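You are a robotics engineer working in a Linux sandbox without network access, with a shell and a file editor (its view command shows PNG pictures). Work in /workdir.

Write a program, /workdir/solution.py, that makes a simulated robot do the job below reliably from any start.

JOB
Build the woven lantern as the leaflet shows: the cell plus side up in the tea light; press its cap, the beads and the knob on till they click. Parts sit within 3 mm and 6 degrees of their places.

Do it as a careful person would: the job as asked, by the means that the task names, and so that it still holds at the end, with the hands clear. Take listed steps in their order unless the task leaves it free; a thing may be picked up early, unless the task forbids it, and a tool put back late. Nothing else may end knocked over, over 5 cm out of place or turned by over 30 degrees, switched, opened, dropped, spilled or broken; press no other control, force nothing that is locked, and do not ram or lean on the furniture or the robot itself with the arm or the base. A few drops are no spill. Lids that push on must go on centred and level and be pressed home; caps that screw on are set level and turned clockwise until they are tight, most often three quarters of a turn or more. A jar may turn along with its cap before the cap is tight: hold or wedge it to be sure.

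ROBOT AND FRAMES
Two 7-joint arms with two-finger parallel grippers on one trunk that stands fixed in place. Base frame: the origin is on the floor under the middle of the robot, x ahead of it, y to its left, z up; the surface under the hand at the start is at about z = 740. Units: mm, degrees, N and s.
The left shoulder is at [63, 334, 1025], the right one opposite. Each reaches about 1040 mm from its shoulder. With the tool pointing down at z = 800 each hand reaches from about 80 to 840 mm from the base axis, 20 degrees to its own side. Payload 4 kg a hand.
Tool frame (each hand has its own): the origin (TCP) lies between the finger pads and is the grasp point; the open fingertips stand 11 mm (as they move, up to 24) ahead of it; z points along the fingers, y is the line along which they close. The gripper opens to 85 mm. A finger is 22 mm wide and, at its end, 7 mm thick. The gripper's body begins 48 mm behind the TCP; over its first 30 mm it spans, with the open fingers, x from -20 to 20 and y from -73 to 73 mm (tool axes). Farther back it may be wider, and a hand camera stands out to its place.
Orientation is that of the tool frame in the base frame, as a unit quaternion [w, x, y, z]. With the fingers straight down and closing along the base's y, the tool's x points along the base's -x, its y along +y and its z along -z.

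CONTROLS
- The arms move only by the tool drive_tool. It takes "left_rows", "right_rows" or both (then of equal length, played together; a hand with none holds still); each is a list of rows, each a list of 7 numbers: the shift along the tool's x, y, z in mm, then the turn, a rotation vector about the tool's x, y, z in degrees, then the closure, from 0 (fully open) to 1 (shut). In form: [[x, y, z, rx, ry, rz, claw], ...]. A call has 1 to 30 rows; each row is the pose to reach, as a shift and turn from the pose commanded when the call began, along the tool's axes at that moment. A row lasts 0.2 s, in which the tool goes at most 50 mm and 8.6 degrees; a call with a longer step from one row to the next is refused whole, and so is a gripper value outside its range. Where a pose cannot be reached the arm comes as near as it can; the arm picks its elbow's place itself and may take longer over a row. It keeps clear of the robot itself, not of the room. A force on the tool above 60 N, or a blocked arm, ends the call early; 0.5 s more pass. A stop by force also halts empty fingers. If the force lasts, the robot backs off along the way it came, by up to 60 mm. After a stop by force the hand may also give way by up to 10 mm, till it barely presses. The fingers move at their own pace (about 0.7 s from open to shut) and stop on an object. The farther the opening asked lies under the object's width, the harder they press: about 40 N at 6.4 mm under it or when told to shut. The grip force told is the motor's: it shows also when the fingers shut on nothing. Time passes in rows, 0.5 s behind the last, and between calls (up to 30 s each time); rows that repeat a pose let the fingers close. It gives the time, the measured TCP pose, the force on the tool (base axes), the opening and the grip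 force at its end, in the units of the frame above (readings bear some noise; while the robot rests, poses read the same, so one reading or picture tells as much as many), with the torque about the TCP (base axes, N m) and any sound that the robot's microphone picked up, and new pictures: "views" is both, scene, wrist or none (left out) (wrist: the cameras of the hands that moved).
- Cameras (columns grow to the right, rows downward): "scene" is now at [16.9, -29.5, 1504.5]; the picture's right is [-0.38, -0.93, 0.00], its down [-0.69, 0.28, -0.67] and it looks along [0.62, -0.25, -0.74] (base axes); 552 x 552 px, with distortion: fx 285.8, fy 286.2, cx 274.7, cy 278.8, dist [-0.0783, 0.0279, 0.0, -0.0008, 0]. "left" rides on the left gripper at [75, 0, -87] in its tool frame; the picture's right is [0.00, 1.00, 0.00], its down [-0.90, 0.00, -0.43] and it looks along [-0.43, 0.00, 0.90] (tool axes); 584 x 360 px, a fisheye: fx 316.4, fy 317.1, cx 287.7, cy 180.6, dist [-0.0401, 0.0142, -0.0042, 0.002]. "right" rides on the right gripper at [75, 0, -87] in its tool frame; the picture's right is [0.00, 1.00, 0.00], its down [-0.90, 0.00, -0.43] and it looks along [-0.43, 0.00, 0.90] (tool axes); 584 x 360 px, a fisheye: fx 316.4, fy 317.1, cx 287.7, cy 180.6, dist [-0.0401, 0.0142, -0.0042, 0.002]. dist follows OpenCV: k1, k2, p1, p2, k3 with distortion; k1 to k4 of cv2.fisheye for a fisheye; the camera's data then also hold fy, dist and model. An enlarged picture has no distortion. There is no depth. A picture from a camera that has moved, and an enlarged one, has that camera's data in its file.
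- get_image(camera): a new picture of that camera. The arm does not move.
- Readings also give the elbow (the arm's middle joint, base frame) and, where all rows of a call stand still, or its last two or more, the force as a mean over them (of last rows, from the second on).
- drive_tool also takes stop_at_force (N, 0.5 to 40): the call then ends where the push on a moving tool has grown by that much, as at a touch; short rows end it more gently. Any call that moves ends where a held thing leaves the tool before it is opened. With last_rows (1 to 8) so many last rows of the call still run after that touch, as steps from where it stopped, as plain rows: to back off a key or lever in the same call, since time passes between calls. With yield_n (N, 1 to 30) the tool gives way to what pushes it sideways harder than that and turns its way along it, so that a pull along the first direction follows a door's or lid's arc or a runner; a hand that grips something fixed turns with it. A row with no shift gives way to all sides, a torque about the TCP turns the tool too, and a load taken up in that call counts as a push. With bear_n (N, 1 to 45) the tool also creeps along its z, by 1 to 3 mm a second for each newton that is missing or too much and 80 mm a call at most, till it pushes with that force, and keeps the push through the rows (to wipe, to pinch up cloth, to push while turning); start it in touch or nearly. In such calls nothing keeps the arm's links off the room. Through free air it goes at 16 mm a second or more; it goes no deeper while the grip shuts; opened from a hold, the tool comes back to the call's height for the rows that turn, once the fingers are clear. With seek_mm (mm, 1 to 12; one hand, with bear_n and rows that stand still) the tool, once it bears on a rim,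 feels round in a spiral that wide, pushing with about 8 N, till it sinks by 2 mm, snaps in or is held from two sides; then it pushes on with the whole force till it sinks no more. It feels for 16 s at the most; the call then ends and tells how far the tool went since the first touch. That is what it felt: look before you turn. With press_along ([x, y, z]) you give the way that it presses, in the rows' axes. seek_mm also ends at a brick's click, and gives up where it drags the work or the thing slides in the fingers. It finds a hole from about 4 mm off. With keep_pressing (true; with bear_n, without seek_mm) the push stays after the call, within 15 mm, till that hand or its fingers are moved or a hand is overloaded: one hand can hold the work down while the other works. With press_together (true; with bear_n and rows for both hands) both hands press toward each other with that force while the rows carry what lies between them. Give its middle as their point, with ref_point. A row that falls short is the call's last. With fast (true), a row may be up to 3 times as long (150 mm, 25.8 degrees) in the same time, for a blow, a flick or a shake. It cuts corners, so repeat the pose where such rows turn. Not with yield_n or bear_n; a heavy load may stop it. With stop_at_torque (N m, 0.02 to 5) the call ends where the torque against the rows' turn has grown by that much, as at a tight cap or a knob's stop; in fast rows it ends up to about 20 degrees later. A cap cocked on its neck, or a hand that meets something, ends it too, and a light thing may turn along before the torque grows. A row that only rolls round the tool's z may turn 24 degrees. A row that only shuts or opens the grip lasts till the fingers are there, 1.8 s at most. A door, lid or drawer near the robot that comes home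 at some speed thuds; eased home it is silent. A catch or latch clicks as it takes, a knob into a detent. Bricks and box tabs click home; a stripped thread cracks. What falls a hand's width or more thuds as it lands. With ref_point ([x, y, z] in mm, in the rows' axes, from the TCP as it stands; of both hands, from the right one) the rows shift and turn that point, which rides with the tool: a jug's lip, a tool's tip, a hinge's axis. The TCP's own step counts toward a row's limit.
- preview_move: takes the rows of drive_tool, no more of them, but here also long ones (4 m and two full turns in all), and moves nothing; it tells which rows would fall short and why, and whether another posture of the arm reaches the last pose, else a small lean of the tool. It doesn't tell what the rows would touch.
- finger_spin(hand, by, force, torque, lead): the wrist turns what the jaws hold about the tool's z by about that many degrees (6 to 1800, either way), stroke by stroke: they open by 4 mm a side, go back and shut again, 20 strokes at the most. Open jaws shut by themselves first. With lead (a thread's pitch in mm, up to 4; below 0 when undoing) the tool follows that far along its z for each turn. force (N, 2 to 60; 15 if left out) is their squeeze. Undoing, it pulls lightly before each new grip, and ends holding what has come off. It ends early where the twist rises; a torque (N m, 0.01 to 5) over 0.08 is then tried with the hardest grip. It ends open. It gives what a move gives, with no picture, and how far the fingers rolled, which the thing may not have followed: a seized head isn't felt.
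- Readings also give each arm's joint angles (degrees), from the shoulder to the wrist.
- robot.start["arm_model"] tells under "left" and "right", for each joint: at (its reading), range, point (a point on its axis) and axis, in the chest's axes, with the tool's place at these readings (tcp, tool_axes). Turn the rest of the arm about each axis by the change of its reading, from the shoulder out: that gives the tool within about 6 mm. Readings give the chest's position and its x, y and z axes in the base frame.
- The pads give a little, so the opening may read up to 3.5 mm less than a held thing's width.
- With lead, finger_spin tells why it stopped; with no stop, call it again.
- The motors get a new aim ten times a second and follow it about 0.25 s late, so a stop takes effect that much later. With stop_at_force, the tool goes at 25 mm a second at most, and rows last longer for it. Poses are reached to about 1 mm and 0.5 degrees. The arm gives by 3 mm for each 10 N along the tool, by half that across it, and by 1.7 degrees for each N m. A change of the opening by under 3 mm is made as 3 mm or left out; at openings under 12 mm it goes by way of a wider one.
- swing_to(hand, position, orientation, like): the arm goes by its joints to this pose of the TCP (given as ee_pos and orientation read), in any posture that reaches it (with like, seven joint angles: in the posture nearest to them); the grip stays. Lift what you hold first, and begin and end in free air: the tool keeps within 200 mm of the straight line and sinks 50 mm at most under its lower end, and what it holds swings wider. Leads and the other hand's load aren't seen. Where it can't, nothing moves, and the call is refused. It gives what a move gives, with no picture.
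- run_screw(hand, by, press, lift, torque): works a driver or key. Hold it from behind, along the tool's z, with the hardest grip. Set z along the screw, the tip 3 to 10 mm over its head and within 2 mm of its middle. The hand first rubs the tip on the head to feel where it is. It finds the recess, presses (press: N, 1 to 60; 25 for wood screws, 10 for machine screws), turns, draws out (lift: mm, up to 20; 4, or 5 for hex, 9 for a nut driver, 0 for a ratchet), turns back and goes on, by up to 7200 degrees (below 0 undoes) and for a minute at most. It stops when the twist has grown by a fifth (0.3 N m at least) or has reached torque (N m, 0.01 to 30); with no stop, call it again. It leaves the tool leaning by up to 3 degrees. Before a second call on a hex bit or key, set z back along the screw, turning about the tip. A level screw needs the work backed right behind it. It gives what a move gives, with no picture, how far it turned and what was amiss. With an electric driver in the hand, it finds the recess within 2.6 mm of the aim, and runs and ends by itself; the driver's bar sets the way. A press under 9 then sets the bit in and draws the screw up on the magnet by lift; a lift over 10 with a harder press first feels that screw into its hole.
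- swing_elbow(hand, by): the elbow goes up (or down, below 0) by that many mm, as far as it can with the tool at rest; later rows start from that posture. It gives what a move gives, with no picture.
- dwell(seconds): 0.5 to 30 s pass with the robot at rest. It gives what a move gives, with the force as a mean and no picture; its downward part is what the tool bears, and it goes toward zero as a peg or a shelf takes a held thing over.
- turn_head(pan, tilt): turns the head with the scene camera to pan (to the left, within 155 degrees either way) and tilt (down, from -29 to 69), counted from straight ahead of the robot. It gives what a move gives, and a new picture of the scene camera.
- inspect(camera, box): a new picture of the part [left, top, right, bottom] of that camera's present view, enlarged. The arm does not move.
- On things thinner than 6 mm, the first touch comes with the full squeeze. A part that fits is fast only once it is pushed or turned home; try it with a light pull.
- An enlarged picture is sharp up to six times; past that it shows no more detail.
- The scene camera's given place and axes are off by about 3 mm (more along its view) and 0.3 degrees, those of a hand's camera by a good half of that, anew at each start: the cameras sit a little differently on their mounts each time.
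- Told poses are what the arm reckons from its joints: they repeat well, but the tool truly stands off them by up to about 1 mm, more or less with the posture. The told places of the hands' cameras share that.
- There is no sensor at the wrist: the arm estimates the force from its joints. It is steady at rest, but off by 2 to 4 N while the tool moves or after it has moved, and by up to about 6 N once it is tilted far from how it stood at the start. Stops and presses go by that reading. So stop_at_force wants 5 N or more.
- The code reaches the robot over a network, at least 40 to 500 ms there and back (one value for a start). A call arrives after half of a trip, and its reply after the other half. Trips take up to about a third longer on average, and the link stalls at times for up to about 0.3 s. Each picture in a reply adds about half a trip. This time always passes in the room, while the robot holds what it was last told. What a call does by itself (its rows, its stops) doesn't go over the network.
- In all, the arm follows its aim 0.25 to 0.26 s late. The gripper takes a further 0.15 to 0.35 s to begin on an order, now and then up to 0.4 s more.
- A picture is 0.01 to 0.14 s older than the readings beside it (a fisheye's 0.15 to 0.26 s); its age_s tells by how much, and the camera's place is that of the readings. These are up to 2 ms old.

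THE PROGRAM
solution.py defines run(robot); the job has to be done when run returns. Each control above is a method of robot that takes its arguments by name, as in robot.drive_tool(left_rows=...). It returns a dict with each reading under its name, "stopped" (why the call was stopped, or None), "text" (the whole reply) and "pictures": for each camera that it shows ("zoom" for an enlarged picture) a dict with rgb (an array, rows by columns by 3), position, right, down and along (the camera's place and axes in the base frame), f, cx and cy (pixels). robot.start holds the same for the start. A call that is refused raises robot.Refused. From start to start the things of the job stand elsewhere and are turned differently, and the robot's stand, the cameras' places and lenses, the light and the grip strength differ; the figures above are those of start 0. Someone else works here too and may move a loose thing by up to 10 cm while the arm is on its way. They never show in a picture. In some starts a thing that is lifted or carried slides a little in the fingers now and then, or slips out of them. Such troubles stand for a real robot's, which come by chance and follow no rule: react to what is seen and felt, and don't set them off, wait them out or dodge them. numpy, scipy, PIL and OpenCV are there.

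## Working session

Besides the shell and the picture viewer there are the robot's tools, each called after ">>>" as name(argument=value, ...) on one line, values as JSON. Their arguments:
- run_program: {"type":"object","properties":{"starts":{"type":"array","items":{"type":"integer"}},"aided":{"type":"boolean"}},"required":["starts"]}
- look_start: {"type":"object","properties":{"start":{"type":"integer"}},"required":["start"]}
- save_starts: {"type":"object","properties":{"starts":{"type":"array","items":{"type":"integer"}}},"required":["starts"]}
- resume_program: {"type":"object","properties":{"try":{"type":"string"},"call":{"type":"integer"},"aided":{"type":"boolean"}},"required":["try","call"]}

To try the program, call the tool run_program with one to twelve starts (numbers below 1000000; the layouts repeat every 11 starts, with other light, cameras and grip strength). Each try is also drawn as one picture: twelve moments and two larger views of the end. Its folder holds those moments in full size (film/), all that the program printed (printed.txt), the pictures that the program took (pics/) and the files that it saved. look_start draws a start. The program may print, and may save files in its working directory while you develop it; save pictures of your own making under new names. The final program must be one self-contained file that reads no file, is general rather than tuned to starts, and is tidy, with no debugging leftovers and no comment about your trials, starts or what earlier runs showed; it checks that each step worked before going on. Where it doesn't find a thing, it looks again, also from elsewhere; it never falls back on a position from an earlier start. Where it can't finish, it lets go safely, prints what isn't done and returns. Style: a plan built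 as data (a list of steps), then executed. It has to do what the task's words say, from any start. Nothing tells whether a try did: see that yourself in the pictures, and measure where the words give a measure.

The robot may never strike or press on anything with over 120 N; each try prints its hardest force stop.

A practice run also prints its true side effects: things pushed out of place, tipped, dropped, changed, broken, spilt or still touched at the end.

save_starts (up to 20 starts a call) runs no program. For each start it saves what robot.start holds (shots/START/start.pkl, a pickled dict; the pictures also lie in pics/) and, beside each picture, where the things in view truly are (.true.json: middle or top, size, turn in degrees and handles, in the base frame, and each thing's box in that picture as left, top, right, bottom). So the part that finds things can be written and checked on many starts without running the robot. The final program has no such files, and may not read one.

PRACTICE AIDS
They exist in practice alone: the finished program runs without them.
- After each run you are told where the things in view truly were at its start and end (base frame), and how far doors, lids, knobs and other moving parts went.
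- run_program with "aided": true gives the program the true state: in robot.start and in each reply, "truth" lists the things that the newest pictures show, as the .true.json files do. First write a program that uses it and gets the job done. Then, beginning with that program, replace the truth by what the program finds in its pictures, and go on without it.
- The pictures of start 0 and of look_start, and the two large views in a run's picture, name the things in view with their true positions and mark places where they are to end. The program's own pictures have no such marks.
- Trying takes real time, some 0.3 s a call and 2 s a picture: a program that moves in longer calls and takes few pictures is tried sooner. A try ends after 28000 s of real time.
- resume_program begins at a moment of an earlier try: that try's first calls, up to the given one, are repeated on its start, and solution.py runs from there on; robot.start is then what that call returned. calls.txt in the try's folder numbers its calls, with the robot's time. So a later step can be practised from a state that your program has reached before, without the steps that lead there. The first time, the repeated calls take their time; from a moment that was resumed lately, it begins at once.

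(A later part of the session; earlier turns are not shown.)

```bash
cd /workdir && cat src/70_builder.py
```

```text
# ---------------------------------------------------------------- building

def calibrate(views, base):
    """The camera's mount and the base's pose that best explain several views of the base."""
    matched = []
    for view in views:
        T, quality = fit(BASE, base, (3, 3, 2, 0.3, 0.3, 1.5), [view])
        note('  calib view', p6(T), round(quality, 2))  #DEV
        if quality < 0.45:
            raise Trouble("the base is not clearly seen")
        points, tangents = visible_edges(BASE, T, view)
        matched.append((view, points, view.match(apply(T, points), tangents @ T[:3, :3].T, 3)))

    def residuals(x):
        for view in views:
            view.camera = moved(view.told, x[:6])
        T = moved(base, [*x[6:9], 0, 0, x[9]])
        return np.concatenate([x / (2, 2, 2, 0.2, 0.2, 0.2, 5, 5, 0.1, 3)]
                              + [0.3 * misfit(view, apply(T, points), match) for view, points, match in matched])

    x = least_squares(residuals, np.zeros(10)).x
    note('  calibrated', x.round(2))  #DEV
    return moved(np.eye(4), x[:6]), moved(base, [*x[6:9], 0, 0, x[9]])


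# Where a part is aimed if it doesn't go in at once: along x and y in units of its play, and a turn in degrees.
NUDGES = ((0, 0, 0), (0, 0, 0), (1.4, 0, 0), (0, 1, 0), (0, -1, 0), (-1.4, 0, 0), (0, 0, 0.5), (0, 0, -0.5),
          (0, 2, 0), (0, -2, 0), (1, 1, 0.3), (-1, -1, 0.3), (-1, 1, -0.3), (1, -1, -0.3))


class Builder:
    """The right hand builds; the left hand's camera watches from the side."""

    def __init__(self, robot):
        self.hand, self.watcher = Hand(robot, "right"), Hand(robot, "left")
        self.bench = None
        self.held = self.lost = self.origin = None
        self.slipped = self.regrip = False
        self.watching = None

    # ---- getting about

    @property
    def load(self):
        """The held part, in the base frame."""
        return self.held.moved_to(self.hand.pose @ self.held.pose)

    def gripper(self):
        return [self.hand.thing]

    def feel(self, *waypoints, **options):
        """Move; False if a touch ended the move."""
        arrived = self.hand.move(*waypoints, **options)
        alarm = "left the tool" in str(self.hand.stopped)
        if self.held and (alarm or not self.hand.grips(self.held.kind.width)):
            note('  left the tool at', p6(self.load.pose), self.hand.width, self.hand.squeeze)  #DEV
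            self.hand.grip(self.hand.opening)
            if not self.hand.grips(self.held.kind.width):
                self.lost, self.held, self.slipped = self.load, None, True
                raise Trouble(f"the {self.lost.kind.name} has slipped out of the fingers")
        return self.feel(*self.hand.remaining, **options) if alarm else arrived

    def go(self, *waypoints, **options):
        if not self.feel(*waypoints, **options):
            raise Trouble(f"the arm stopped on its way ({self.hand.stopped})")

    def aloft(self, T):
        """T, raised until the gripper and its load pass over everything on the table."""
        parts = [*self.bench.built.values(), *self.bench.stock] if self.bench else []
        top = max([part.corners[:, 2].max() for part in parts], default=TABLE + 145)
        corners = np.vstack([gripper_shape(self.hand.opening).corners, *([self.held.corners] if self.held else [])])
        room = 30 if self.held and self.held.kind is PANEL else 22
        T = self.hand.within_reach(shift(z=max(0, top + room - apply(T, corners)[:, 2].min())) @ T)
        for bound, away in zip(self.bench.bounds if self.bench else (), (shift(y=3), shift(x=-3))):
            while clearance(apply(T, corners), [bound]).min() < 12:
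                T = away @ T
        return T

    def travel(self, goal):
        """Up, across with the wrist turning the way that its joint allows, and down to the goal."""
        hand = self.hand
        if hand.joints[5] < 5 or abs(hand.joints[4]) > 135 or hand.stopped == "out of reach":
            self.unwind()
        start, end = self.aloft(hand.aim), self.aloft(goal)
        count = max(4, int(abs(heading(end) - heading(start)) / 24))
        self.go(start, *(self.aloft(under_way(start, end, k / count)) for k in range(1, count)), end)
        hand.raise_elbow()
        self.go(goal, step=25)

    def unwind(self):
        """Get the arm back into its usual posture, high above the table."""
        hand = self.hand
        home = tool(hand.shoulder + (400, 0, 90))
        hand.move(shift(z=max(0, home[2, 3] - hand.aim[2, 3])) @ hand.aim)
        hand.move(at(hand.aim, home[:3, 3]))
        hand.swing_to(home, like=hand.posture(home).tolist())
        note('  unwound', hand.joints)  #DEV

    def watch(self, wanted):
        """Bring the left hand's camera to bear on the lantern, or take it out of the way."""
        watcher = self.watcher
        if wanted and not self.watching:
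            middle = apply(self.bench.base, (0, 0, 100))
            yaw = np.degrees(np.arctan2(*(middle - watcher.shoulder)[1::-1])) - 3
            watcher.move(looking_at(middle, 620, yaw, -42))
        elif not wanted and self.watching is not False:
            parked = tool(watcher.shoulder + (300, -120, 60), 0)
            if not watcher.move(shift(z=max(0, parked[2, 3] - 80 - watcher.pose[2, 3])) @ watcher.aim, parked):
                watcher.swing_to(parked)
        self.watching = wanted

    # ---- looking

    def look_around(self, aside=0):
        """Survey the table from above, from places that lie up to so far beside the usual ones."""
        hand, views = self.hand, []
        self.watch(False)
        offset = np.array([*15 + RANDOM.uniform(-aside, aside, 2), 0])
        spots = [(x, y) for k, y in enumerate((190, -70, -320)) for x in (320, 490, 680)[::1 if k % 2 == 0 else -1]]
        self.go(self.aloft(hand.aim))
        hand.opening = WIDEST
        for x, y in spots:
            place = (hand.shoulder[0] + x, hand.shoulder[1] + y, TABLE + 290) + offset
            goal = hand.within_reach(tool(place, 180, min(20, (x - 320) / 10)))
            self.go(goal) if views else self.travel(goal)
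            views.append(hand.picture())
        survey = Survey(views, unhidden_pixels(hand), hand.shoulder)
        if self.bench:
            self.bench.survey, self.bench.passed_over = survey, []
        return survey

    def prepare(self):
        """Take stock of the table; again, and from other places, if something of the kit isn't seen."""
        for aside in (0, 25, 40):
            try:
                self.take_stock(self.look_around(aside))
            except Trouble as trouble:
                print(f"looking around: {trouble}")
            if self.bench and not any(self.bench.unaccounted_for(step) for step in PLAN if step.kind.name not in LOOKS):
                return
        if not self.bench:
            raise Missing("the base and the racks were not found")

    def take_stock(self, survey):
        """Feel for the base's height, learn from it how the hand's camera sits on its mount, and find the racks."""
        hand, found = self.hand, survey.place_of("base")
        base = pose(found[:3, 3] + BASE_TOP * UP, (0, 0, wrap(yaw_of(found), 90)))
        hand.opening = 0
        self.travel(tool(apply(base, (-42, 0, fingertips(0) + 8))))
        if self.feel(shift(z=-16) @ hand.aim, step=1.5, stop_at_force=6):
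            raise Trouble("the base is not to be felt")
        base[2, 3] = hand.pose[2, 3] - fingertips(0)
        self.go(shift(z=30) @ hand.aim, step=10)
        hand.opening, views = WIDEST, []
        for yaw, tilt, distance in ((180, 0, 210), (270, 0, 270), (90, 0, 270), (180, 25, 280)):
            self.travel(looking_at(base[:3, 3], distance, yaw, tilt))
            views.append(hand.enlarged(apply(base, BASE.corners)))
        hand.mount, base = calibrate(views, base)
        for view in survey.views:
            view.camera = view.told @ hand.mount
        self.bench = Bench(Survey(survey.views, survey.unhidden, hand.shoulder), base)

    def both_views(self, points):
        self.watch(True)
        return [self.hand.enlarged(points), self.watcher.enlarged(points)]

    def examine(self, guess, others, least):
        """The part that lies about there, whichever way up, as seen from three sides; or None."""
        views, self.hand.opening = [], WIDEST
        for yaw in sorted((75, 180, 285), reverse=bool(heading(self.hand.aim) > 180)):
            self.travel(self.aloft(looking_at(guess.middle, 300, yaw)))
            views.append(self.hand.enlarged(guess.corners, 45))
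        T, quality = how_it_lies(guess.kind, guess.pose, views, others)
        note('  examined', guess.moved_to(T).middle.round(1), 'lean %.0f q %.2f' % (lean_of(T), quality)); show('examine', views, [(guess.kind.shape, T)], others); checkpoint((guess, views, others, self.bench.table), 'ex%d' % _S['calls'])  #DEV
        part, bench = guess.moved_to(T), self.bench
        seen = quality > least and is_credible(part, views, others, bench)
        return at_rest(part, views, bench.table) if seen else None

    def search_for(self, lost, afresh=False):
        """Find the missing parts like this one and take them into the stock; unless afresh, only in new places."""
        bench, found = self.bench, []
        self.look_around(aside=25 * afresh)
        bench.stock = [part for part in bench.stock if part.kind is not lost.kind or part.kind.name not in LOOKS]
        known, missing = bench.obstacles() + bench.loose_things(but=lost.kind), bench.unaccounted_for(lost)
        changed = [1 if afresh else changes(view, earlier)
                   for view, earlier in zip(bench.survey.views, bench.first_views)]
        guesses = likely_poses(Evidence(bench.survey, lost, known, bench.table, changed), lost.kind.shape)[:6]
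        guesses = sorted(guesses + [(0.55, self.origin)] * bool(self.lost), key=lambda guess: -guess[0])
        note('  guesses', missing, [(round(float(q), 2), *lost.moved_to(T).middle.round().tolist()) for q, T in guesses])  #DEV
        for score, T in guesses:
            if len(found) < missing and score > (0.5 if found else 0.1):
                part = self.examine(lost.moved_to(T), known, (0.56 if lost.kind.period else 0.68) - score / 4)
                if part and all(norm(part.middle - other.middle) > 10 for other in found):
                    found.append(part)
        bench.stock += found
        checkpoint(self, 'lost%d' % _S['calls'])  #DEV
        return found

    # ---- taking a part

    def fetch(self, step):
        """Get a part for this step into the fingers, looking again if none is where it was last seen."""
        bench = self.bench
        for looked in range(4):
            if looked == 1:
                self.look_around(aside=15)
            elif looked:
                bench.stock = [part for part in bench.stock if not part.serves(step)]
                self.search_for(Part(step.kind, np.eye(4), step.colour), afresh=looked > 2)
            for part in bench.candidates(step, self.hand.shoulder)[:4]:
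                bench.passed_over.append((part.kind, part.middle[:2]))
                if self.take(step, part):
                    return
        raise Missing(f"no {step.kind.name} was found that can be picked up")

    def look_closely(self, part, above):
        """The part as the hand's camera sees it from above its hold, or None if it isn't there."""
        hand, kind, views = self.hand, part.kind, []
        racked = kind.name not in LOOKS
        stations = [above]
        if racked:
            stations.insert(0, pose(45 * unit((hand.shoulder - above[:3, 3]) * (1, 1, 0)) + 30 * UP) @ above)
        for station in map(hand.within_reach, stations):
            self.go(station, step=25) if views else self.travel(station)
            views.append(hand.enlarged(part.corners))
        others = self.bench.obstacles(but=part)
        spread = (2.5, 2.5, 0.5, 0.5 * racked, 0.3 * racked, 1.5 if kind.period else 0)
        T, quality = max((fit(*part.thing, spread, views, others) for _ in range(2)), key=lambda found: found[1])
        note('  look', p6(T), round(quality, 2)); show('look ' + kind.name, views, [(kind.shape, T)], others)  #DEV
        part = part.moved_to(pose(apply(T, 8 * UP) - 8 * UP, (0, 0, yaw_of(T))))
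        return part if quality > 0.42 and looks_right(part, views, others) else None

    def take(self, step, seen):
        """Pick the part up, after a close look if it stands. False if it isn't there or can't be had."""
        hand, bench = self.hand, self.bench
        self.regrip = not (seen.stands or seen.kind.period)

        def later(held):
            direct = np.inf if self.regrip else choose_seat(hand, bench, step, held, seen)[0]
            return min(direct, rest_cost(held))

        choice = choose_hold(hand, bench, seen, later)
        if choice is None:
            note('  no hold', p6(seen.pose))  #DEV
            if seen.kind is PANEL and seen.middle[2] > bench.table + 6 and not seen.stands:
                self.shove(seen)
            return False
        part, hold = choice.part, choice.pose
        if self.watching and not (seen.stands and norm(hold[:2, 3] - self.watcher.pose[:2, 3]) > 230):
            self.watch(False)
        hand.opening = choice.opening
        rise = part.corners[:, 2].max() - apply(hold, gripper_shape(hand.opening).corners)[:, 2].min()
        if seen.stands:
            part = self.look_closely(seen, shift(z=rise + 18) @ hold)
            if part is None:
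                return False
            hold = part.pose @ inv(seen.pose) @ hold
            self.go(hand.within_reach(shift(z=rise + 5) @ hold), step=10)
        else:
            before = pose(30 * way_out(hold)) @ hold
            self.travel(hand.within_reach(shift(z=max(rise - 10, 20)) @ before))
            self.feel(before, step=5, stop_at_force=9)
        self.grasp(seen, part, hold)
        return True

    def shove(self, card):
        """Press the fingertips on a fallen card and slide it, if there is room for that."""
        hand = self.hand
        touch, steps = choose_shove(hand, self.bench, card)
        if touch is not None:
            self.watch(False)
            hand.opening, before = 0, pose(12 * card.face) @ touch
            self.travel(shift(z=30) @ before)
            self.bench.forget(card)
            self.lost = card
            self.feel(before, pose(-3 * card.face) @ touch, step=2, stop_at_force=6)
            pressed = pose(-2.5 * bool(hand.stopped) * card.face) @ hand.aim
            self.feel(pressed, *(pose(step) @ pressed for step in steps), step=3, stop_at_force=22)
            note('  shoved', (hand.pose - touch)[:3, 3].round(1), hand.force)  #DEV
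            self.go(pose(12 * card.face) @ hand.pose, step=3)
            raise Trouble(f"the {card.kind.name} had to be shoved to where it can be gripped")

    def grasp(self, seen, part, hold):
        """Go down to the hold, shut the fingers and lift."""
        hand, kind, out, opening = self.hand, part.kind, way_out(hold), self.hand.opening
< truncated lines 287-302 >
...d.grip(opening)
            self.go(pose(25 * out) @ hand.aim, step=5)
            raise Trouble(f"the fingers have missed the {kind.name}")
        held = part.moved_to(inv(hand.pose) @ part.pose)
        self.held = held.moved_to(shift(y=-gripped_point(held)[1]) @ held.pose)
        free = pose(kind.lift * out) @ hand.aim
        way, pull = ([free], 9) if part.stands else ([free, self.aloft(free)], 14)
        if not self.feel(*way, step=5, stop_at_force=pull) and "force" in str(hand.stopped):
            self.lost = self.let_go()
            raise Trouble(f"the {kind.name} is stuck")
        hand.clicks = 0

    def set_down(self, rest=None):
        """Put the held part down with the tool at this pose, or else back where it was taken."""
        rest = self.origin @ inv(self.held.pose) if rest is None else rest
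        self.watch(False)
        self.travel(shift(z=30) @ rest)
        for aside in (0, 0.7, -0.7, 1.4, -1.4, 0):
            self.go(shift(z=22) @ rest @ shift(y=aside), step=4)
            self.feel(shift(z=-2) @ rest @ shift(y=aside), step=2, stop_at_force=7)
            if self.hand.pose[2, 3] < rest[2, 3] + 6:
                break
        self.lost = self.let_go()

    # ---- fitting a part

    def see_lantern(self, views, others):
        """Follow any shift of the lantern, and bring the side camera into agreement with the hand's."""
        bench = self.bench
        marks = bench.landmarks()
        others = others + [thing for thing in bench.lantern() if thing[0] not in dict(marks)]
        middle = bench.base @ shift(z=POST_HEIGHT * (len(bench.built) > 5))
        change, quality = fit(Assembly(marks), np.eye(4), (0.8, 0.8, 0, 0, 0, 0.4), views[:1], others, middle)
        if quality > 0.42:
            bench.shift_lantern(change)
        error, agreed = fit(Assembly(bench.landmarks()), np.eye(4), (2, 2, 2, 0.15, 0.15, 0.15), views[1:], others,
                            middle)
        note('  lantern', p6(inv(middle) @ change @ middle)[[0, 1, 5]], round(quality, 2), p6(inv(middle) @ error @ middle), round(agreed, 2))  #DEV
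        if agreed > 0.42:
            views[1].camera = inv(error) @ views[1].camera
            self.watcher.mount = inv(views[1].told) @ views[1].camera
        show('lantern', views, bench.landmarks(), others)  #DEV

    def line_up(self, step):
        """Measure how the part sits in the fingers, and how the parts stand that are to take it."""
        hand, bench, kind = self.hand, self.bench, step.kind
        ground = bench.built["frame"].corners if "frame" in bench.built else apply(bench.base, BASE.corners)
        views = self.both_views(np.vstack([self.load.corners, ground]))
        self.see_lantern(views, self.gripper() + [self.load.thing])
        for name in set(step.on) - {"frame"}:
            taker = bench.built[name]
            spread = (0.5, 0.5, 0, 0, 0, 0) if taker.kind is TEA_LIGHT else (0.1, 0.1, 0, 0.3, 0.3, 0.3)
            T, quality = fit(*taker.thing, spread, views, self.gripper() + [self.load.thing] + bench.lantern([name]))
            if quality > 0.5:
                taker.pose = T
        others = self.gripper() + bench.lantern()
        pads = at(hand.pose, apply(hand.pose, gripped_point(self.held)))
        firm = 0 if kind.is_ball else 0.8 if kind is FRAME else 0.4
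        spreads = [(slide, 0.3, slide, firm, slide * (firm > 0), firm) for slide in (1.5, 5)]
        T, quality = max((fit(*self.load.thing, spread, views, others, pads) for spread in spreads),
                         key=lambda found: found[1])
        for sunk in np.arange(6, fingertips(hand.width) - self.held.corners[:, 2].min(), 6)[:4]:
            lower = pose(-sunk * way_out(hand.pose)) @ self.load.pose
            U, other = fit(kind.shape, lower, spreads[1], views, others, pads)
            if other > quality + 0.06:
                T, quality = U, other
        note('  held change', p6(inv(pads) @ T @ inv(self.load.pose) @ pads), round(quality, 2), 'w', hand.width); show('held ' + step.name, views, [(kind.shape, T)], others)  #DEV
        if quality < (0.55 if kind.is_card else 0.4):
            raise Trouble(f"the {kind.name} is not seen in the fingers")
        self.held.pose = inv(hand.pose) @ T

    def splay(self, step):
        """By how much a panel's two posts lean apart, as they do if one of its edges has missed its groove."""
        posts = [self.bench.built[name] for name in step.on]
        views = self.both_views(np.vstack([post.corners for post in posts]))
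        others = self.gripper() + [self.load.thing] + self.bench.lantern(step.on)
        found = [fit(*post.thing, (0.2, 0.2, 0.1, 0.3, 2, 0.5), views, others, at(self.load.pose, post.pose[:3, 3]))
                 for post in posts]
        a, b = (apply(T, POST.crown[0]) for T, _ in found)
        note('  splay', round(norm(a - b) - 2 * POST_SPAN, 1), [(p6(inv(post.pose) @ T)[3:], round(q, 2)) for post, (T, q) in zip(posts, found)]); show('splay', views, [(POST.shape, T) for T, _ in found], others)  #DEV
        return norm(a - b) - 2 * POST_SPAN

    def insert(self, step, seat, entry):
        """Lower the part by feel; True if it got down to its seat."""
        kind = step.kind

        def height():
            return self.load.pose[2, 3] - seat[2, 3]

        clear = self.feel(shift(z=-8) @ self.hand.aim, step=1.5, stop_at_force=6)
        if kind is PANEL and (clear or height() < entry - 2.5):
            self.feel(shift(z=24 - height()) @ self.hand.aim, step=4, stop_at_force=7)
            if self.splay(step) > 6:
                return False
        for force in (7, 10):
            if (clear or height() < entry - 2.5) and height() > kind.drop + 0.4 * (force - 6):
                clear = self.feel(shift(z=kind.drop - height() - 4) @ self.hand.aim, step=2, stop_at_force=force)
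        note('  down', p6(inv(seat) @ self.load.pose), self.hand.force)  #DEV
        return height() < kind.drop + kind.guided

    def put(self, step, seat):
        """Carry the held part to its seat, work it in and let go."""
        hand, kind = self.hand, step.kind
        entry = 2 * kind.entry if step.name == "blue arch" else kind.entry
        hover = {SHADE: 46, POST: 70}.get(kind, entry + 13)

        def over(height, x=0, y=0, turn=0):
            return seat @ pose((x * kind.play[0], y * kind.play[1], height), (0, 0, turn)) @ inv(self.held.pose)

        if kind.is_card:
            self.travel(self.aloft(over(hover)))
            self.line_up(step)
            self.go(over(hover), step=10)
        else:
            self.travel(over(hover))
        for nudge in NUDGES:
            self.line_up(step)
            seat = nearest_alike(kind, self.bench.seat(step), seat)
            start = over(entry + 2, *nudge)
            self.go(over(hover), start, step=6)
            hand.settle(start, apply(self.held.pose, kind.feet), (*np.multiply(0.55, kind.play), 0.9), seat[:3, :3])
            if self.insert(step, seat, entry):
                return self.let_go()
            self.go(over(hover), step=6)
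        raise Trouble(f"the {kind.name} doesn't go into its seat")

    def let_go(self):
        hand, part = self.hand, self.load
        if hand.force[2] > 5:
            hand.move(shift(z=hand.force[2] / 3) @ hand.aim)
        self.held = None
        hand.grip(part.kind.width + RELEASE)
        rise = part.corners[:, 2].max() - apply(hand.pose, gripper_shape(hand.opening).corners)[:, 2].min()
        self.go(hand.within_reach(pose((rise + 15) * way_out(hand.aim)) @ hand.aim), step=10)
        return part

    def press(self, part):
        """Press on the part with the fingertips; if it is one that clicks, harder and harder until it does."""
        hand = self.hand
        hand.opening = 16 if part.kind in (CAP, TEA_LIGHT) else 0
        crown = max(apply(part.pose, part.kind.crown), key=lambda point: point[2])
        on_top = tool(crown + (1 + fingertips(hand.opening)) * UP, heading(hand.aim))
        self.go(shift(z=36) @ on_top, step=10)
        self.go(shift(z=6) @ on_top, step=6)
        self.feel(shift(z=-6) @ on_top, step=1.5, stop_at_force=6)
        proud = hand.pose[2, 3] - on_top[2, 3]
        note('  touched', round(proud, 2))  #DEV
        if not part.kind.clicks:
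            stroke = 3 + part.kind.guided + part.kind.push / 3
            self.feel(shift(z=-stroke) @ hand.aim, step=2, stop_at_force=part.kind.push)
        for force in (12, 18, 24, 30, 37, 45, 45):
            if part.kind.clicks and not hand.clicks and abs(proud) < 2.5:
                hand.drive([hand.aim] * 6, bear_n=force)
                note('  pressed', force, round(hand.pose[2, 3] - on_top[2, 3], 2))  #DEV
        self.go(shift(z=3) @ hand.pose, shift(z=36) @ on_top, step=5)

    def straighten(self, meant):
        """Pinch a card that leans in its slots, so that it stands as it is meant to."""
        hand = self.hand
        if choice := choose_hold(hand, self.bench, meant, lambda held: 0):
            hold, hand.opening = choice.pose, meant.kind.width + 2 * RELEASE
            self.travel(shift(z=30) @ hold)
            if self.feel(hold, step=4, stop_at_force=7):
                hand.grip(0)
                hand.grip(meant.kind.width + 2 * RELEASE)
            self.go(shift(z=30) @ hold, step=5)

    def look_at_seat(self, step, left_at):
        """The part as it sits in its seat or where it was let go above it, or None if it isn't seen there."""
        kind, seat = step.kind, self.bench.seat(step)
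        views = self.both_views(np.vstack([apply(T, kind.shape.corners) for T in (seat, left_at)]))
        others = self.gripper() + self.bench.lantern()
        lean, turn, high = 0 if kind.is_ball else 0.6, 1 if kind.period else 0, max(left_at[2, 3] - seat[2, 3], 4)
        T, quality = fit(kind.shape, seat, (0.6, 0.6, 1.2, lean, lean, turn), views, others)
        halfway = shift(z=high / 2) @ seat
        U, loosely = fit(kind.shape, halfway, (1, 1, high / 3, 6 * lean, 4 * lean, turn), views, others)
        if loosely > quality + 0.1:
            T, quality = U, loosely
        note('  seated', p6(inv(seat) @ T), round(quality, 2)); show('seated ' + step.name, views, [(kind.shape, T)], others)  #DEV
        part = Part(kind, T, step.colour)
        return part if quality > 0.45 and looks_right(part, views, others) else None

    def make_fast(self, step, left_at):
        """Press the part home if need be, and see that it sits as it should."""
        kind, hand, seat = step.kind, self.hand, self.bench.seat(step)
        self.lost = Part(kind, left_at, step.colour)
        if kind is CELL or (kind.clicks and not hand.clicks):
            self.press(Part(kind, seat))
        for _ in range(4):
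            part = self.look_at_seat(step, left_at)
            if part is None:
                raise Trouble(f"the {kind.name} is not seen in its seat")
            high = (apply(part.pose, kind.feet) - apply(seat, kind.feet))[:, 2].max()
            upright = lean_of(part.pose) < (2.5 if kind.shape is ARCH.shape else 4)
            if high < (2.2 if kind.drop else 1.5) and upright and (hand.clicks or not kind.clicks):
                self.bench.built[step.name], self.lost = part, None
                return
            if kind.shape is ARCH.shape and high < 1.5:
                self.straighten(Part(ARCH, seat))
            elif kind.crown:
                self.press(part)
        raise Trouble(f"the {kind.name} doesn't sit right")

    def attempt(self, step):
        bench = self.bench
        if self.lost:
            found = self.search_for(Part(step.kind, self.lost.pose, step.colour))
            slipped, self.lost, self.slipped = self.slipped, None, False
            for part in found:
                if slipped and part.stands and norm((part.pose - bench.seat(step))[:2, 3]) < 3:
                    bench.forget(part)
                    self.travel(tool((*part.middle[:2], max(part.corners[:, 2].max() + 60, bench.base[2, 3] + 90))))
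                    return self.make_fast(step, part.pose)
        if not self.held:
            self.fetch(step)
        seat = None if self.regrip else choose_seat(self.hand, bench, step, self.held)[1]
        if seat is None:
            return self.set_down(choose_rest(self.hand, bench, self.held))
        self.regrip = step.kind.name in LOOKS
        self.make_fast(step, self.put(step, seat).pose)

    def carry_out(self, step):
        note('STEP', step.name); checkpoint(self, step)  #DEV
        for _ in range(9):
            try:
                self.attempt(step)
            except Missing:
                raise
            except (Trouble, self.hand.robot.Refused) as trouble:
                print(f"{step.name}: {trouble}")
                note('TROUBLE', trouble)  #DEV
            if step.name in self.bench.built:
                return
        raise Trouble(f"the {step.name} could not be fitted")

    # ---- finishing

    def look_over(self):
        """See that pressing the knob on has left the lantern's upper parts in their places."""
        bench = self.bench
        steps = [step for step in PLAN if step.place[2] >= POST_HEIGHT]
        self.hand.opening = WIDEST
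        self.travel(self.aloft(looking_at(apply(bench.base, (0, 0, DECK + 20)), 240, 215)))
        views = self.both_views(np.vstack([bench.built[step.name].corners for step in steps]))
        self.see_lantern(views, self.gripper())
        for step, seat in [(step, bench.seat(step)) for step in steps]:
            turn = 0 if step.kind.is_ball else 0.6
            T, quality = fit(step.kind.shape, seat, (1, 1, 1, turn, turn, turn), views,
                             self.gripper() + bench.lantern([step.name]))
            note('  final', step.name, p6(inv(seat) @ T), round(quality, 2))  #DEV
            if quality < 0.4 or norm((T - seat)[:3, 3]) > 3 or norm(turn_of(inv(seat) @ T)) > 6:
                del bench.built[step.name]
        show('final', views, [bench.built[s.name].thing for s in steps if s.name in bench.built])  #DEV

    def withdraw(self):
        """Put back what is still in the fingers, and take both hands away from the lantern."""
        if self.held:
            self.set_down()
        self.watch(False)
        self.travel(tool(self.hand.shoulder + (380, -100, 0)))

    def undone(self):
        return [step.name for step in PLAN if not self.bench or step.name not in self.bench.built]


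def run(robot):
    builder = Builder(robot)
    try:
        builder.prepare()
        for step in PLAN:
            builder.carry_out(step)
        builder.look_over()
    except Exception as trouble:
        import traceback; note('STOPPED', traceback.format_exc())  #DEV
        print("Stopped:", trouble)
    try:
        builder.withdraw()
    except (Trouble, robot.Refused) as trouble:
        print("The hands could not be taken clear:", trouble)
    print("Not done: " + ", ".join(builder.undone()) if builder.undone() else "The lantern is built.")
```

```bash
cd /workdir && sed -n 283,305p src/70_builder.py && cat src/65_bench.py
```

```text
    def grasp(self, seen, part, hold):
        """Go down to the hold, shut the fingers and lift."""
        hand, kind, out, opening = self.hand, part.kind, way_out(hold), self.hand.opening
        most = opening - 2 if kind.is_card and not seen.stands else kind.width + 2 + 2 * kind.is_ball
        if not hand.stopped and self.feel(hold, step=4, stop_at_force=8):
            hand.settle(hold, within=0.6)
        if not (hand.stopped or part.stands) and np.ptp(part.corners[:, 2]) < 7:
            self.feel(shift(z=-6) @ hold, step=1, stop_at_force=6)
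        if hand.stopped:
            growth = (fingertips(kind.width) - fingertips(hand.opening)) * -hold[2, 2]
            self.go(shift(z=growth + 0.4) @ hand.pose)
        if norm(hand.pose[:3, 3] - hold[:3, 3]) < 5:
            hand.grip_gently(kind.width) if kind is SHADE else hand.grip(0)
        note('  gripped', hand.width, hand.squeeze, hand.force, p6(inv(hold) @ hand.pose)[:3])  #DEV
        self.bench.forget(seen)
        self.origin = part.pose
        if not (hand.grips(kind.width) and kind.width - 4.5 < hand.width < most):
            self.lost = seen
            hand.grip(opening)
            self.go(pose(25 * out) @ hand.aim, step=5)
            raise Trouble(f"the fingers have missed the {kind.name}")
        held = part.moved_to(inv(hand.pose) @ part.pose)

# ---------------------------------------------------------------- what stands where

class Bench:
    """What is known of the table: its fixtures, the parts in the racks and the lantern so far."""

    def __init__(self, survey, base):
        self.survey, self.first_views, self.base = survey, survey.views, base
        self.table = base[2, 3] - BASE_TOP
        self.built, self.stock, self.passed_over = {}, [], []
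        self.bounds = self.find_bounds()
        self.fixtures = [(JIG, base), *self.bounds]
        posts, cards = self.find_rack("post rack", POST_RACK), self.find_rack("card rack", CARD_RACK)
        self.stock += [Part(POST, posts @ shift(27 * i, 27 * j, 18)) for i, j in CORNERS]
        for slot in (cards @ shift(y=46 * (k - 2.5)) for k in range(6)):
            if card := survey.card_in(slot):
                kind, height = (PANEL, 5) if card[0] == "panel" else (ARCH, 12)
                self.stock.append(Part(kind, slot @ shift(z=height), card[1]))

    def find_rack(self, name, shape):
        T = shift(z=self.table - TABLE) @ self.survey.place_of(name, self.fixtures)
        self.fixtures.append((shape, T))
        return T

    def find_bounds(self):
        """The wall at the table's right end and the leaflet that leans behind the kit."""
        survey, (x, y) = self.survey, self.base[:2, 3]
        bare = survey.layer(0, "table")
        wall = survey.ys[(bare.mean(axis=0) < 0.25) & (survey.ys < y)].max(initial=survey.ys[0])
        foot = survey.xs[(bare[:, np.abs(survey.ys - y) < 150].mean(axis=1) < 0.15)
                         & (survey.xs > x)].min(initial=survey.xs[-1])
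        leaflet = [(foot + back, side, z) for side in (-1000, 1000) for back, z in ((0, 0), (400, 0), (180, 400))]
        return [(Shape().box((0, 1200), (wall - 400, wall), (0, 900)), shift(z=self.table)),
                (Shape().solid(leaflet), shift(z=self.table))]

    def lantern(self, but=()):
        return [(BASE, self.base)] + [part.thing for name, part in self.built.items() if name not in but]

    def landmarks(self):
        """The parts that show best where the lantern is."""
        if "frame" in self.built:
            return [self.built["frame"].thing]
        return [(BASE, self.base)] + [(POST.shape, self.seat(STEPS[name]))
                                      for name, part in self.built.items() if part.kind is POST]

    def obstacles(self, but=None):
        return self.fixtures + self.lantern() + [part.thing for part in self.stock if part is not but]

    def shift_lantern(self, change):
        self.base = change @ self.base
        for part in self.built.values():
            part.pose = change @ part.pose

    def candidates(self, step, near):
        """The parts that may serve this step, the likeliest first."""
        parts = [part for part in self.stock if part.serves(step)]
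        parts.sort(key=lambda part: (part.stands, norm(part.pose[:3, 3] - near)))
        if step.kind.name in LOOKS:
            raised = shift(z=self.table - TABLE + (PEDESTAL if step.kind is CELL else 0))
            parts += [Part(step.kind, raised @ T) for _, T in self.survey.find(step.kind.name, 0.68)
                      if clearance(apply(T, [(0, 0, 5)]), self.obstacles())[0] > 3]
        return [part for part in parts
                if all(kind is not step.kind or norm(part.middle[:2] - spot) > 10 for kind, spot in self.passed_over)]

    def forget(self, part):
        self.stock = [other for other in self.stock if other is not part]

    def unaccounted_for(self, wanted):
        """How many parts of this part's or step's kind and colour are neither built in nor in the stock."""
        needed = [step for step in PLAN if (step.kind, step.colour) == (wanted.kind, wanted.colour)]
        return sum(step.name not in self.built for step in needed) - sum(part.serves(wanted) for part in self.stock)

    def loose_things(self, but):
        """The larger parts that still lie on the table, apart from this kind."""
        steps = [STEPS[name] for name in ("cell", "cap", "shade", "frame") if name not in self.built]
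        return [part.thing for step in steps if step.kind is not but for part in self.candidates(step, 0)[:1]]

    def free_spots(self):
        """Places on the table around the lantern, with how much room they have."""
        room = self.survey.CELL * cv2.distanceTransform((self.survey.heights == 0).astype(np.uint8), cv2.DIST_L2, 5)
        spots = np.vstack([radius * ring(24) for radius in (170, 230, 290)]) + self.base[:3, 3] - BASE_TOP * UP
        return zip(spots, sample(room, self.survey.cells(spots)[None])[0])

    def clutter(self, but=()):
        """A map of how high unknown and loose things stand, apart from these."""
        known = np.zeros_like(self.survey.heights)
        for shape, T in [*self.fixtures, *but]:
            outline = self.survey.cells(apply(T, shape.corners)).round().astype(np.int32)
            cv2.fillConvexPoly(known, cv2.convexHull(outline), 1)
        return self.survey.heights * (1 - cv2.dilate(known, np.ones((7, 7))))

    def seat(self, step):
        """Where the part belongs, going by how the parts that take it really stand."""
        meant = self.base @ pose(step.place[:3], (0, 0, step.place[3]))
        takers = [self.built[name] for name in step.on]
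        if len(takers) == 1:
            on, height = takers[0].pose, step.place[2] - STEPS[step.on[0]].place[2]
            turn = turned(z=wrap(yaw_of(on) - yaw_of(self.base), 90) * (takers[0].kind is FRAME))
            middle = apply(on, (0, 0, height + step.kind.entry)) - step.kind.entry * UP
            return at(turn @ self.base, middle) @ pose((*step.place[:2], 0), (0, 0, step.place[3]))
        if takers:
            tops = np.array([apply(post.pose, (0, 0, step.place[2] + step.kind.entry)) for post in takers])
            holes = apply(self.base, POST_SPAN * np.sign(apply(inv(self.base), tops)))
            a, b = ((points - points.mean(axis=0))[:, :2] @ (1, 1j) for points in (holes, tops))
            turn = turned(z=np.degrees(np.angle(np.sum(b * a.conj()))))
            return at(turn @ meant, (*tops.mean(axis=0)[:2], meant[2, 3]))
        return meant


def alike(kind, T):
    """The poses in which the part looks as it does at T."""
    return [T @ turned(z=turn) for turn in np.arange(0, 360, kind.period or 15)]


def nearest_alike(kind, T, wanted):
    return min(alike(kind, T), key=lambda U: norm(turn_of(inv(U) @ wanted)))


# ---------------------------------------------------------------- choosing a hold

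@dataclass
class Hold:
    awkwardness: float
    part: Part              # as it is then taken to be
    pose: np.ndarray        # of the tool
    opening: float          # of the fingers, before they shut


def holds(part):
    """Every way to hold the part with the pads flat on its sides."""
    kind, grips, heights, found = part.kind, part.kind.grips, part.corners[:, 2], []
    if kind.is_ball and not part.stands:
        grips += tuple((kind.shape.middle, level @ part.pose[:3, :3], 5) for level in ring(24)[:12])
    for (point, axis, awkwardness), way in product(grips, (1, -1)):
        T, y = pose(apply(part.pose, point)), way * part.pose[:3, :3] @ axis
        if abs(y[2]) > 0.9:
            continue
        z = unit(y[2] * y - UP)
        T[:3, :3] = np.column_stack([np.cross(y, z), y, z])
        T[2, 3] = max(T[2, 3], min(heights.min() + 3.5, heights.max() - 0.5))
        room = T[2, 3] - heights.min() - 1.4
        for tilt, aside in product(range(-65, 66, 5), (0, 6) if kind.is_ball else (0,)):
            sin, cos = abs(np.sin(np.radians(tilt))) + 1e-9, np.cos(np.radians(tilt))
            inset = 11 + aside if aside else min(11, room / 2 / sin)
            depth = min(kind.depth, (room - inset * sin) / cos)
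            hold = T @ turned(y=tilt) @ shift(np.sign(tilt) * (11 - inset), 0, depth - fingertips(kind.width))
            wanted = 15 if kind is POST else 0
            cost = awkwardness + abs(tilt - wanted) / 3 + 40 * abs(y[2]) + abs(heading(hold) - 175) / 60
            if not aside or (tilt and depth > 1.5):
                found.append(Hold(cost + 4 * aside, part, hold, kind.width + PLAY))
    return found + (scoops(part) if kind.is_card and not part.stands else [])


def scoops(card):
    """Holds for a fallen card: one finger gets under a free edge, and the card swings into line as it is lifted."""
    kind, tip, found = card.kind, fingertips(card.kind.width), []
    for (point, _, awkwardness), yaw, turn in product(kind.grips, (0, 180), range(-45, 46, 15)):
        in_line = tool(point, yaw, turn) @ shift(z=9 - tip)
        outline = apply(inv(in_line), kind.shape.points)
        edge, up = outline[np.abs(outline[:, 0]) < 11, 2].min(), np.sign((card.pose @ in_line)[2, 1])
        for pitch in range(0, 66, 5):
            gape = (tip - edge) * np.tan(np.radians(pitch))
            hold = card.pose @ in_line @ pose(edge * UP, (up * pitch, 0, 0)) @ shift(0, up * gape / 2, -edge)
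            found.append(Hold(45 + awkwardness + abs(turn) / 3 + pitch / 2, card.moved_to(hold @ inv(in_line)), hold,
                              kind.width + gape + 7))
    return found


def guises(part):
    """What the part can be handled as."""
    if part.kind is ARCH and not part.stands:
        return [part, Part(ARCH_BY_ITS_LEG, part.pose, part.colour)]
    return [part, part.upended()] if part.kind.reversible and not part.stands else [part]


def gripped_point(held):
    """Where the pads meet a part whose pose is given in the tool frame."""
    return min(apply(held.pose, [grip[0] for grip in held.kind.grips]), key=lambda point: norm(point - (0, 0, 15)))


def crowding(hold, opening, things, margin):
    """What it costs that the gripper comes so near these things; infinite if it would touch one."""
    skin = gripper_skin(opening)
    room = clearance(apply(hold, skin), things) - margin * np.where(skin[:, 2] < -16, 2.5, 1)
    return np.inf if room.min() < 0 else 12 * ramp(room.min(), 8, 0) ** 2


class Clutter:
    """The table and whatever stands on it that has no known shape."""

    def __init__(self, bench, but=()):
        self.bench, heights = bench, bench.clutter(but)
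        self.spreads = [(cv2.dilate(heights, cv2.getStructuringElement(cv2.MORPH_ELLIPSE, (n, n))), weight)
                        for n, weight in ((1, 1.0), (5, 0.2), (11, 0.05))]

    def cost(self, hold, opening):
        points = apply(hold, gripper_skin(opening))
        above, cells = points[:, 2] - self.bench.table, self.bench.survey.cells(points)[None]
        if above.min() < 0.5:
            return np.inf
        return sum(weight * np.sum(sample(heights, cells, cv2.INTER_NEAREST)[0] > above)
                   for heights, weight in self.spreads)


def choose_seat(hand, bench, step, held, seen=None):
    """Of the like-looking ways that the held part can sit, the handiest, as (cost, pose)."""
    kind, best = held.kind, (np.inf, None)
    seats = [(abs(heading(T @ inv(held.pose)) - 175) / 60 + short, short, T)
             for T in alike(kind, bench.seat(step)) for short in ((0, 40) if kind is PANEL else (0,))]
    for cost, short, seat in sorted(seats, key=lambda option: option[0]):
        hold = shift(z=kind.drop + 1) @ seat @ inv(held.pose)
        cost += max(0, norm(swing_of(hold)) - 25) / 2
        if cost < best[0] and hand.can_take_up(hold) and hand.can_take_up(shift(z=kind.entry + 15) @ hold):
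            cost += crowding(shift(z=short) @ hold, kind.width + RELEASE, bench.obstacles(but=seen), 0)
            best = min(best, (cost, seat), key=lambda option: option[0])
            if not kind.period and cost < np.inf:
                break
    return best


def choose_hold(hand, bench, seen, later):
    """The hold that keeps clearest of the part's neighbours, or None. later tells what it will cost at the seat."""
    obstacles, clutter, best = bench.obstacles(seen), Clutter(bench, [seen.thing]), (np.inf, None)
    options = sorted((hold for guise in guises(seen) for hold in holds(guise)), key=lambda hold: hold.awkwardness)
    for margin, risk in ((2.0, 0), (0.8, 25)):
        for hold in options:
            cost, part, T, out = hold.awkwardness + risk, hold.part, hold.pose, way_out(hold.pose)
            if cost > best[0] - 3:
                break
            if not (hand.can_take_up(T) and hand.can_take_up(pose(part.kind.lift * out) @ T)):
                continue
            if not (seen.stands or hand.can_take_up(hand.within_reach(shift(z=150) @ T))):
                continue
            cost += clutter.cost(T, hold.opening)
            for back in (0,) if out[2] > 0.99 else (0, 15, 30):
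                if cost < best[0]:
                    cost += crowding(pose(back * out) @ T, hold.opening, obstacles, margin)
            if cost < best[0] and clearance(apply(T, between_pads(hold.opening)), obstacles).min() < 0:
                continue
            if cost < best[0] and crowding(T, part.kind.width + 3, [part.thing], 0) < np.inf:
                cost += later(part.moved_to(inv(T) @ part.pose))
                best = min(best, (cost, hold), key=lambda option: option[0])
    if best[1] is not None:  #DEV
        note('  hold', p6(seen.pose), 'yaw %.0f tilt %.0f roll %.0f cost %.1f w %.0f' % (heading(best[1].pose), *np.degrees(np.arcsin(best[1].pose[2, :2])), best[0], best[1].opening), apply(inv(best[1].part.pose) @ best[1].pose, (0, 0, 15)).round(), 'in plane %.0f' % (180 - lean_of(inv(best[1].part.pose) @ best[1].pose)))  #DEV
    return best[1]


def wanted_shove(bench, card):
    """Where to press on a fallen card, and by which steps to slide that point so that an edge comes free.

    A card that leans has its foot pushed in. One that lies flat goes part way over the left edge of its rack."""
    normal, rack = card.face, dict(bench.fixtures)[CARD_RACK]
    if normal[2] > 0.99:
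        left = rack[:3, 0] * np.sign(rack[1, 0])
        corner = max(card.corners, key=lambda point: point[1] - point[0])
        aside = min(86 - (corner - rack[:3, 3]) @ left, 52 - (card.middle - rack[:3, 3]) @ left)
        nearer = max(0, card.middle[0] - rack[0, 3] - 90)
        return card.middle, [aside * left - (nearer, 0, 0)]
    uphill, inward = unit(UP - normal[2] * normal), unit(normal * (-1, -1, 0))
    if normal[2] > 0.7:
        return card.middle - 33 * uphill, [28 * inward]
    return card.middle - 25 * uphill, [5 * uphill, 5 * uphill + (75 * normal[2] - 14) * inward]


def choose_shove(hand, bench, card):
    """The tool pose whose shut fingertips touch a fallen card for a shove, or None; and the shove's steps."""
    point, steps = wanted_shove(bench, card)
    obstacles, best = bench.obstacles(card), (np.inf, None)
    for yaw, tilt in product(range(90, 271, 30), range(-30, 46, 15)):
        T = tool(point, yaw, tilt) @ shift(z=-fingertips(0))
        heights = (apply(T, [(11 * i, 7 * j, fingertips(0)) for i, j in CORNERS]) - point) @ card.face
        T = pose((card.kind.width / 2 - heights.min()) * card.face) @ T
        way = [pose(step) @ T for step in (12 * card.face, 0 * UP, *steps)]
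        if all(hand.can_take_up(U) and hand.can_take_up(shift(z=40) @ U) for U in way):
            cost = np.ptp(heights) + crowding(way[0], 0, [card.thing], 2)
            cost += abs(tilt) / 4 + max(crowding(U, 0, obstacles, 0.8) for U in way)
            best = min(best, (cost, T), key=lambda option: option[0])
    if best[1] is not None:  #DEV
        note('  shove', point.round(), np.round(steps).tolist(), 'yaw %.0f tilt %.0f cost %.1f' % (heading(best[1]), np.degrees(np.arcsin(best[1][2, 0])), best[0]))  #DEV
    return best[1], steps


def rest_misfit(held, T):
    """By how many degrees the held part misses lying handy on the table, with the tool turned as at T."""
    lean = lean_of(T @ held.pose)
    return abs(lean - 90) if held.kind.name not in LOOKS else lean


def rest_cost(held):
    """What it costs to put the part down, as upright as the tool's tilt allows, and to take it anew."""
    if held.kind.is_card:
        return np.inf
    return 80 + min(rest_misfit(held, tool((0, 0, 0), 180, tilt)) + abs(tilt) / 3 for tilt in range(-45, 61, 5))


def choose_rest(hand, bench, held):
    """The tool pose that puts the held part down in the open, so that it is easy to take again; or None."""
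    if rest_cost(held) == np.inf:
        return None
    opening, clutter, options = held.kind.width + RELEASE, Clutter(bench), []
    spots = [(spot, 10 * ramp(room - held.radius, 70, 0) + RANDOM.uniform(0, 4))
             for spot, room in bench.free_spots() if room > held.radius]
    for yaw, tilt in product(range(60, 301, 20), range(-60, 76, 3)):
        T = tool((0, 0, 0), yaw, tilt)
        part = held.moved_to(T @ held.pose)
        middle, bottom = part.middle, part.corners[:, 2].min()
        fall = max(0, bottom + 1 - apply(T, gripper_shape(opening).corners)[:, 2].min())
        cost = rest_misfit(held, T) + abs(tilt) / 10 + abs(yaw - 175) / 60 + fall
        options += [(cost + cramped, at(T, spot - (*middle[:2], bottom - fall))) for spot, cramped in spots]

    def hindrance(T):
        if not (hand.can_take_up(T) and hand.can_take_up(shift(z=150) @ T)):
            return np.inf
        cost = clutter.cost(T, opening)
        return cost if cost > 100 else cost + crowding(T, opening, bench.obstacles(), 4)

    best = np.inf, None
    for cost, T in sorted(options, key=lambda option: option[0]):
        if cost > best[0] - 1:
            break
        cost, part = cost + hindrance(T), held.moved_to(T @ held.pose)
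        if cost < best[0] and lean_of(part.pose) > 30:
            way = np.degrees(np.arctan2(part.pose[1, 2], part.pose[0, 2]))
            anew = [tool(part.middle + 20 * UP, yaw, tilt) for yaw, tilt in ((way, 60), (way + 180, -45))]
            cost += min(100, *map(hindrance, anew))
        best = min(best, (cost, T), key=lambda option: option[0])
    if best[1] is not None:  #DEV
        note('  rest', p6(best[1] @ held.pose), 'yaw %.0f tilt %.0f cost %.1f lean %.0f' % (heading(best[1]), np.degrees(np.arcsin(best[1][2, 0])), best[0], lean_of(best[1] @ held.pose)))  #DEV
    return best[1]
```

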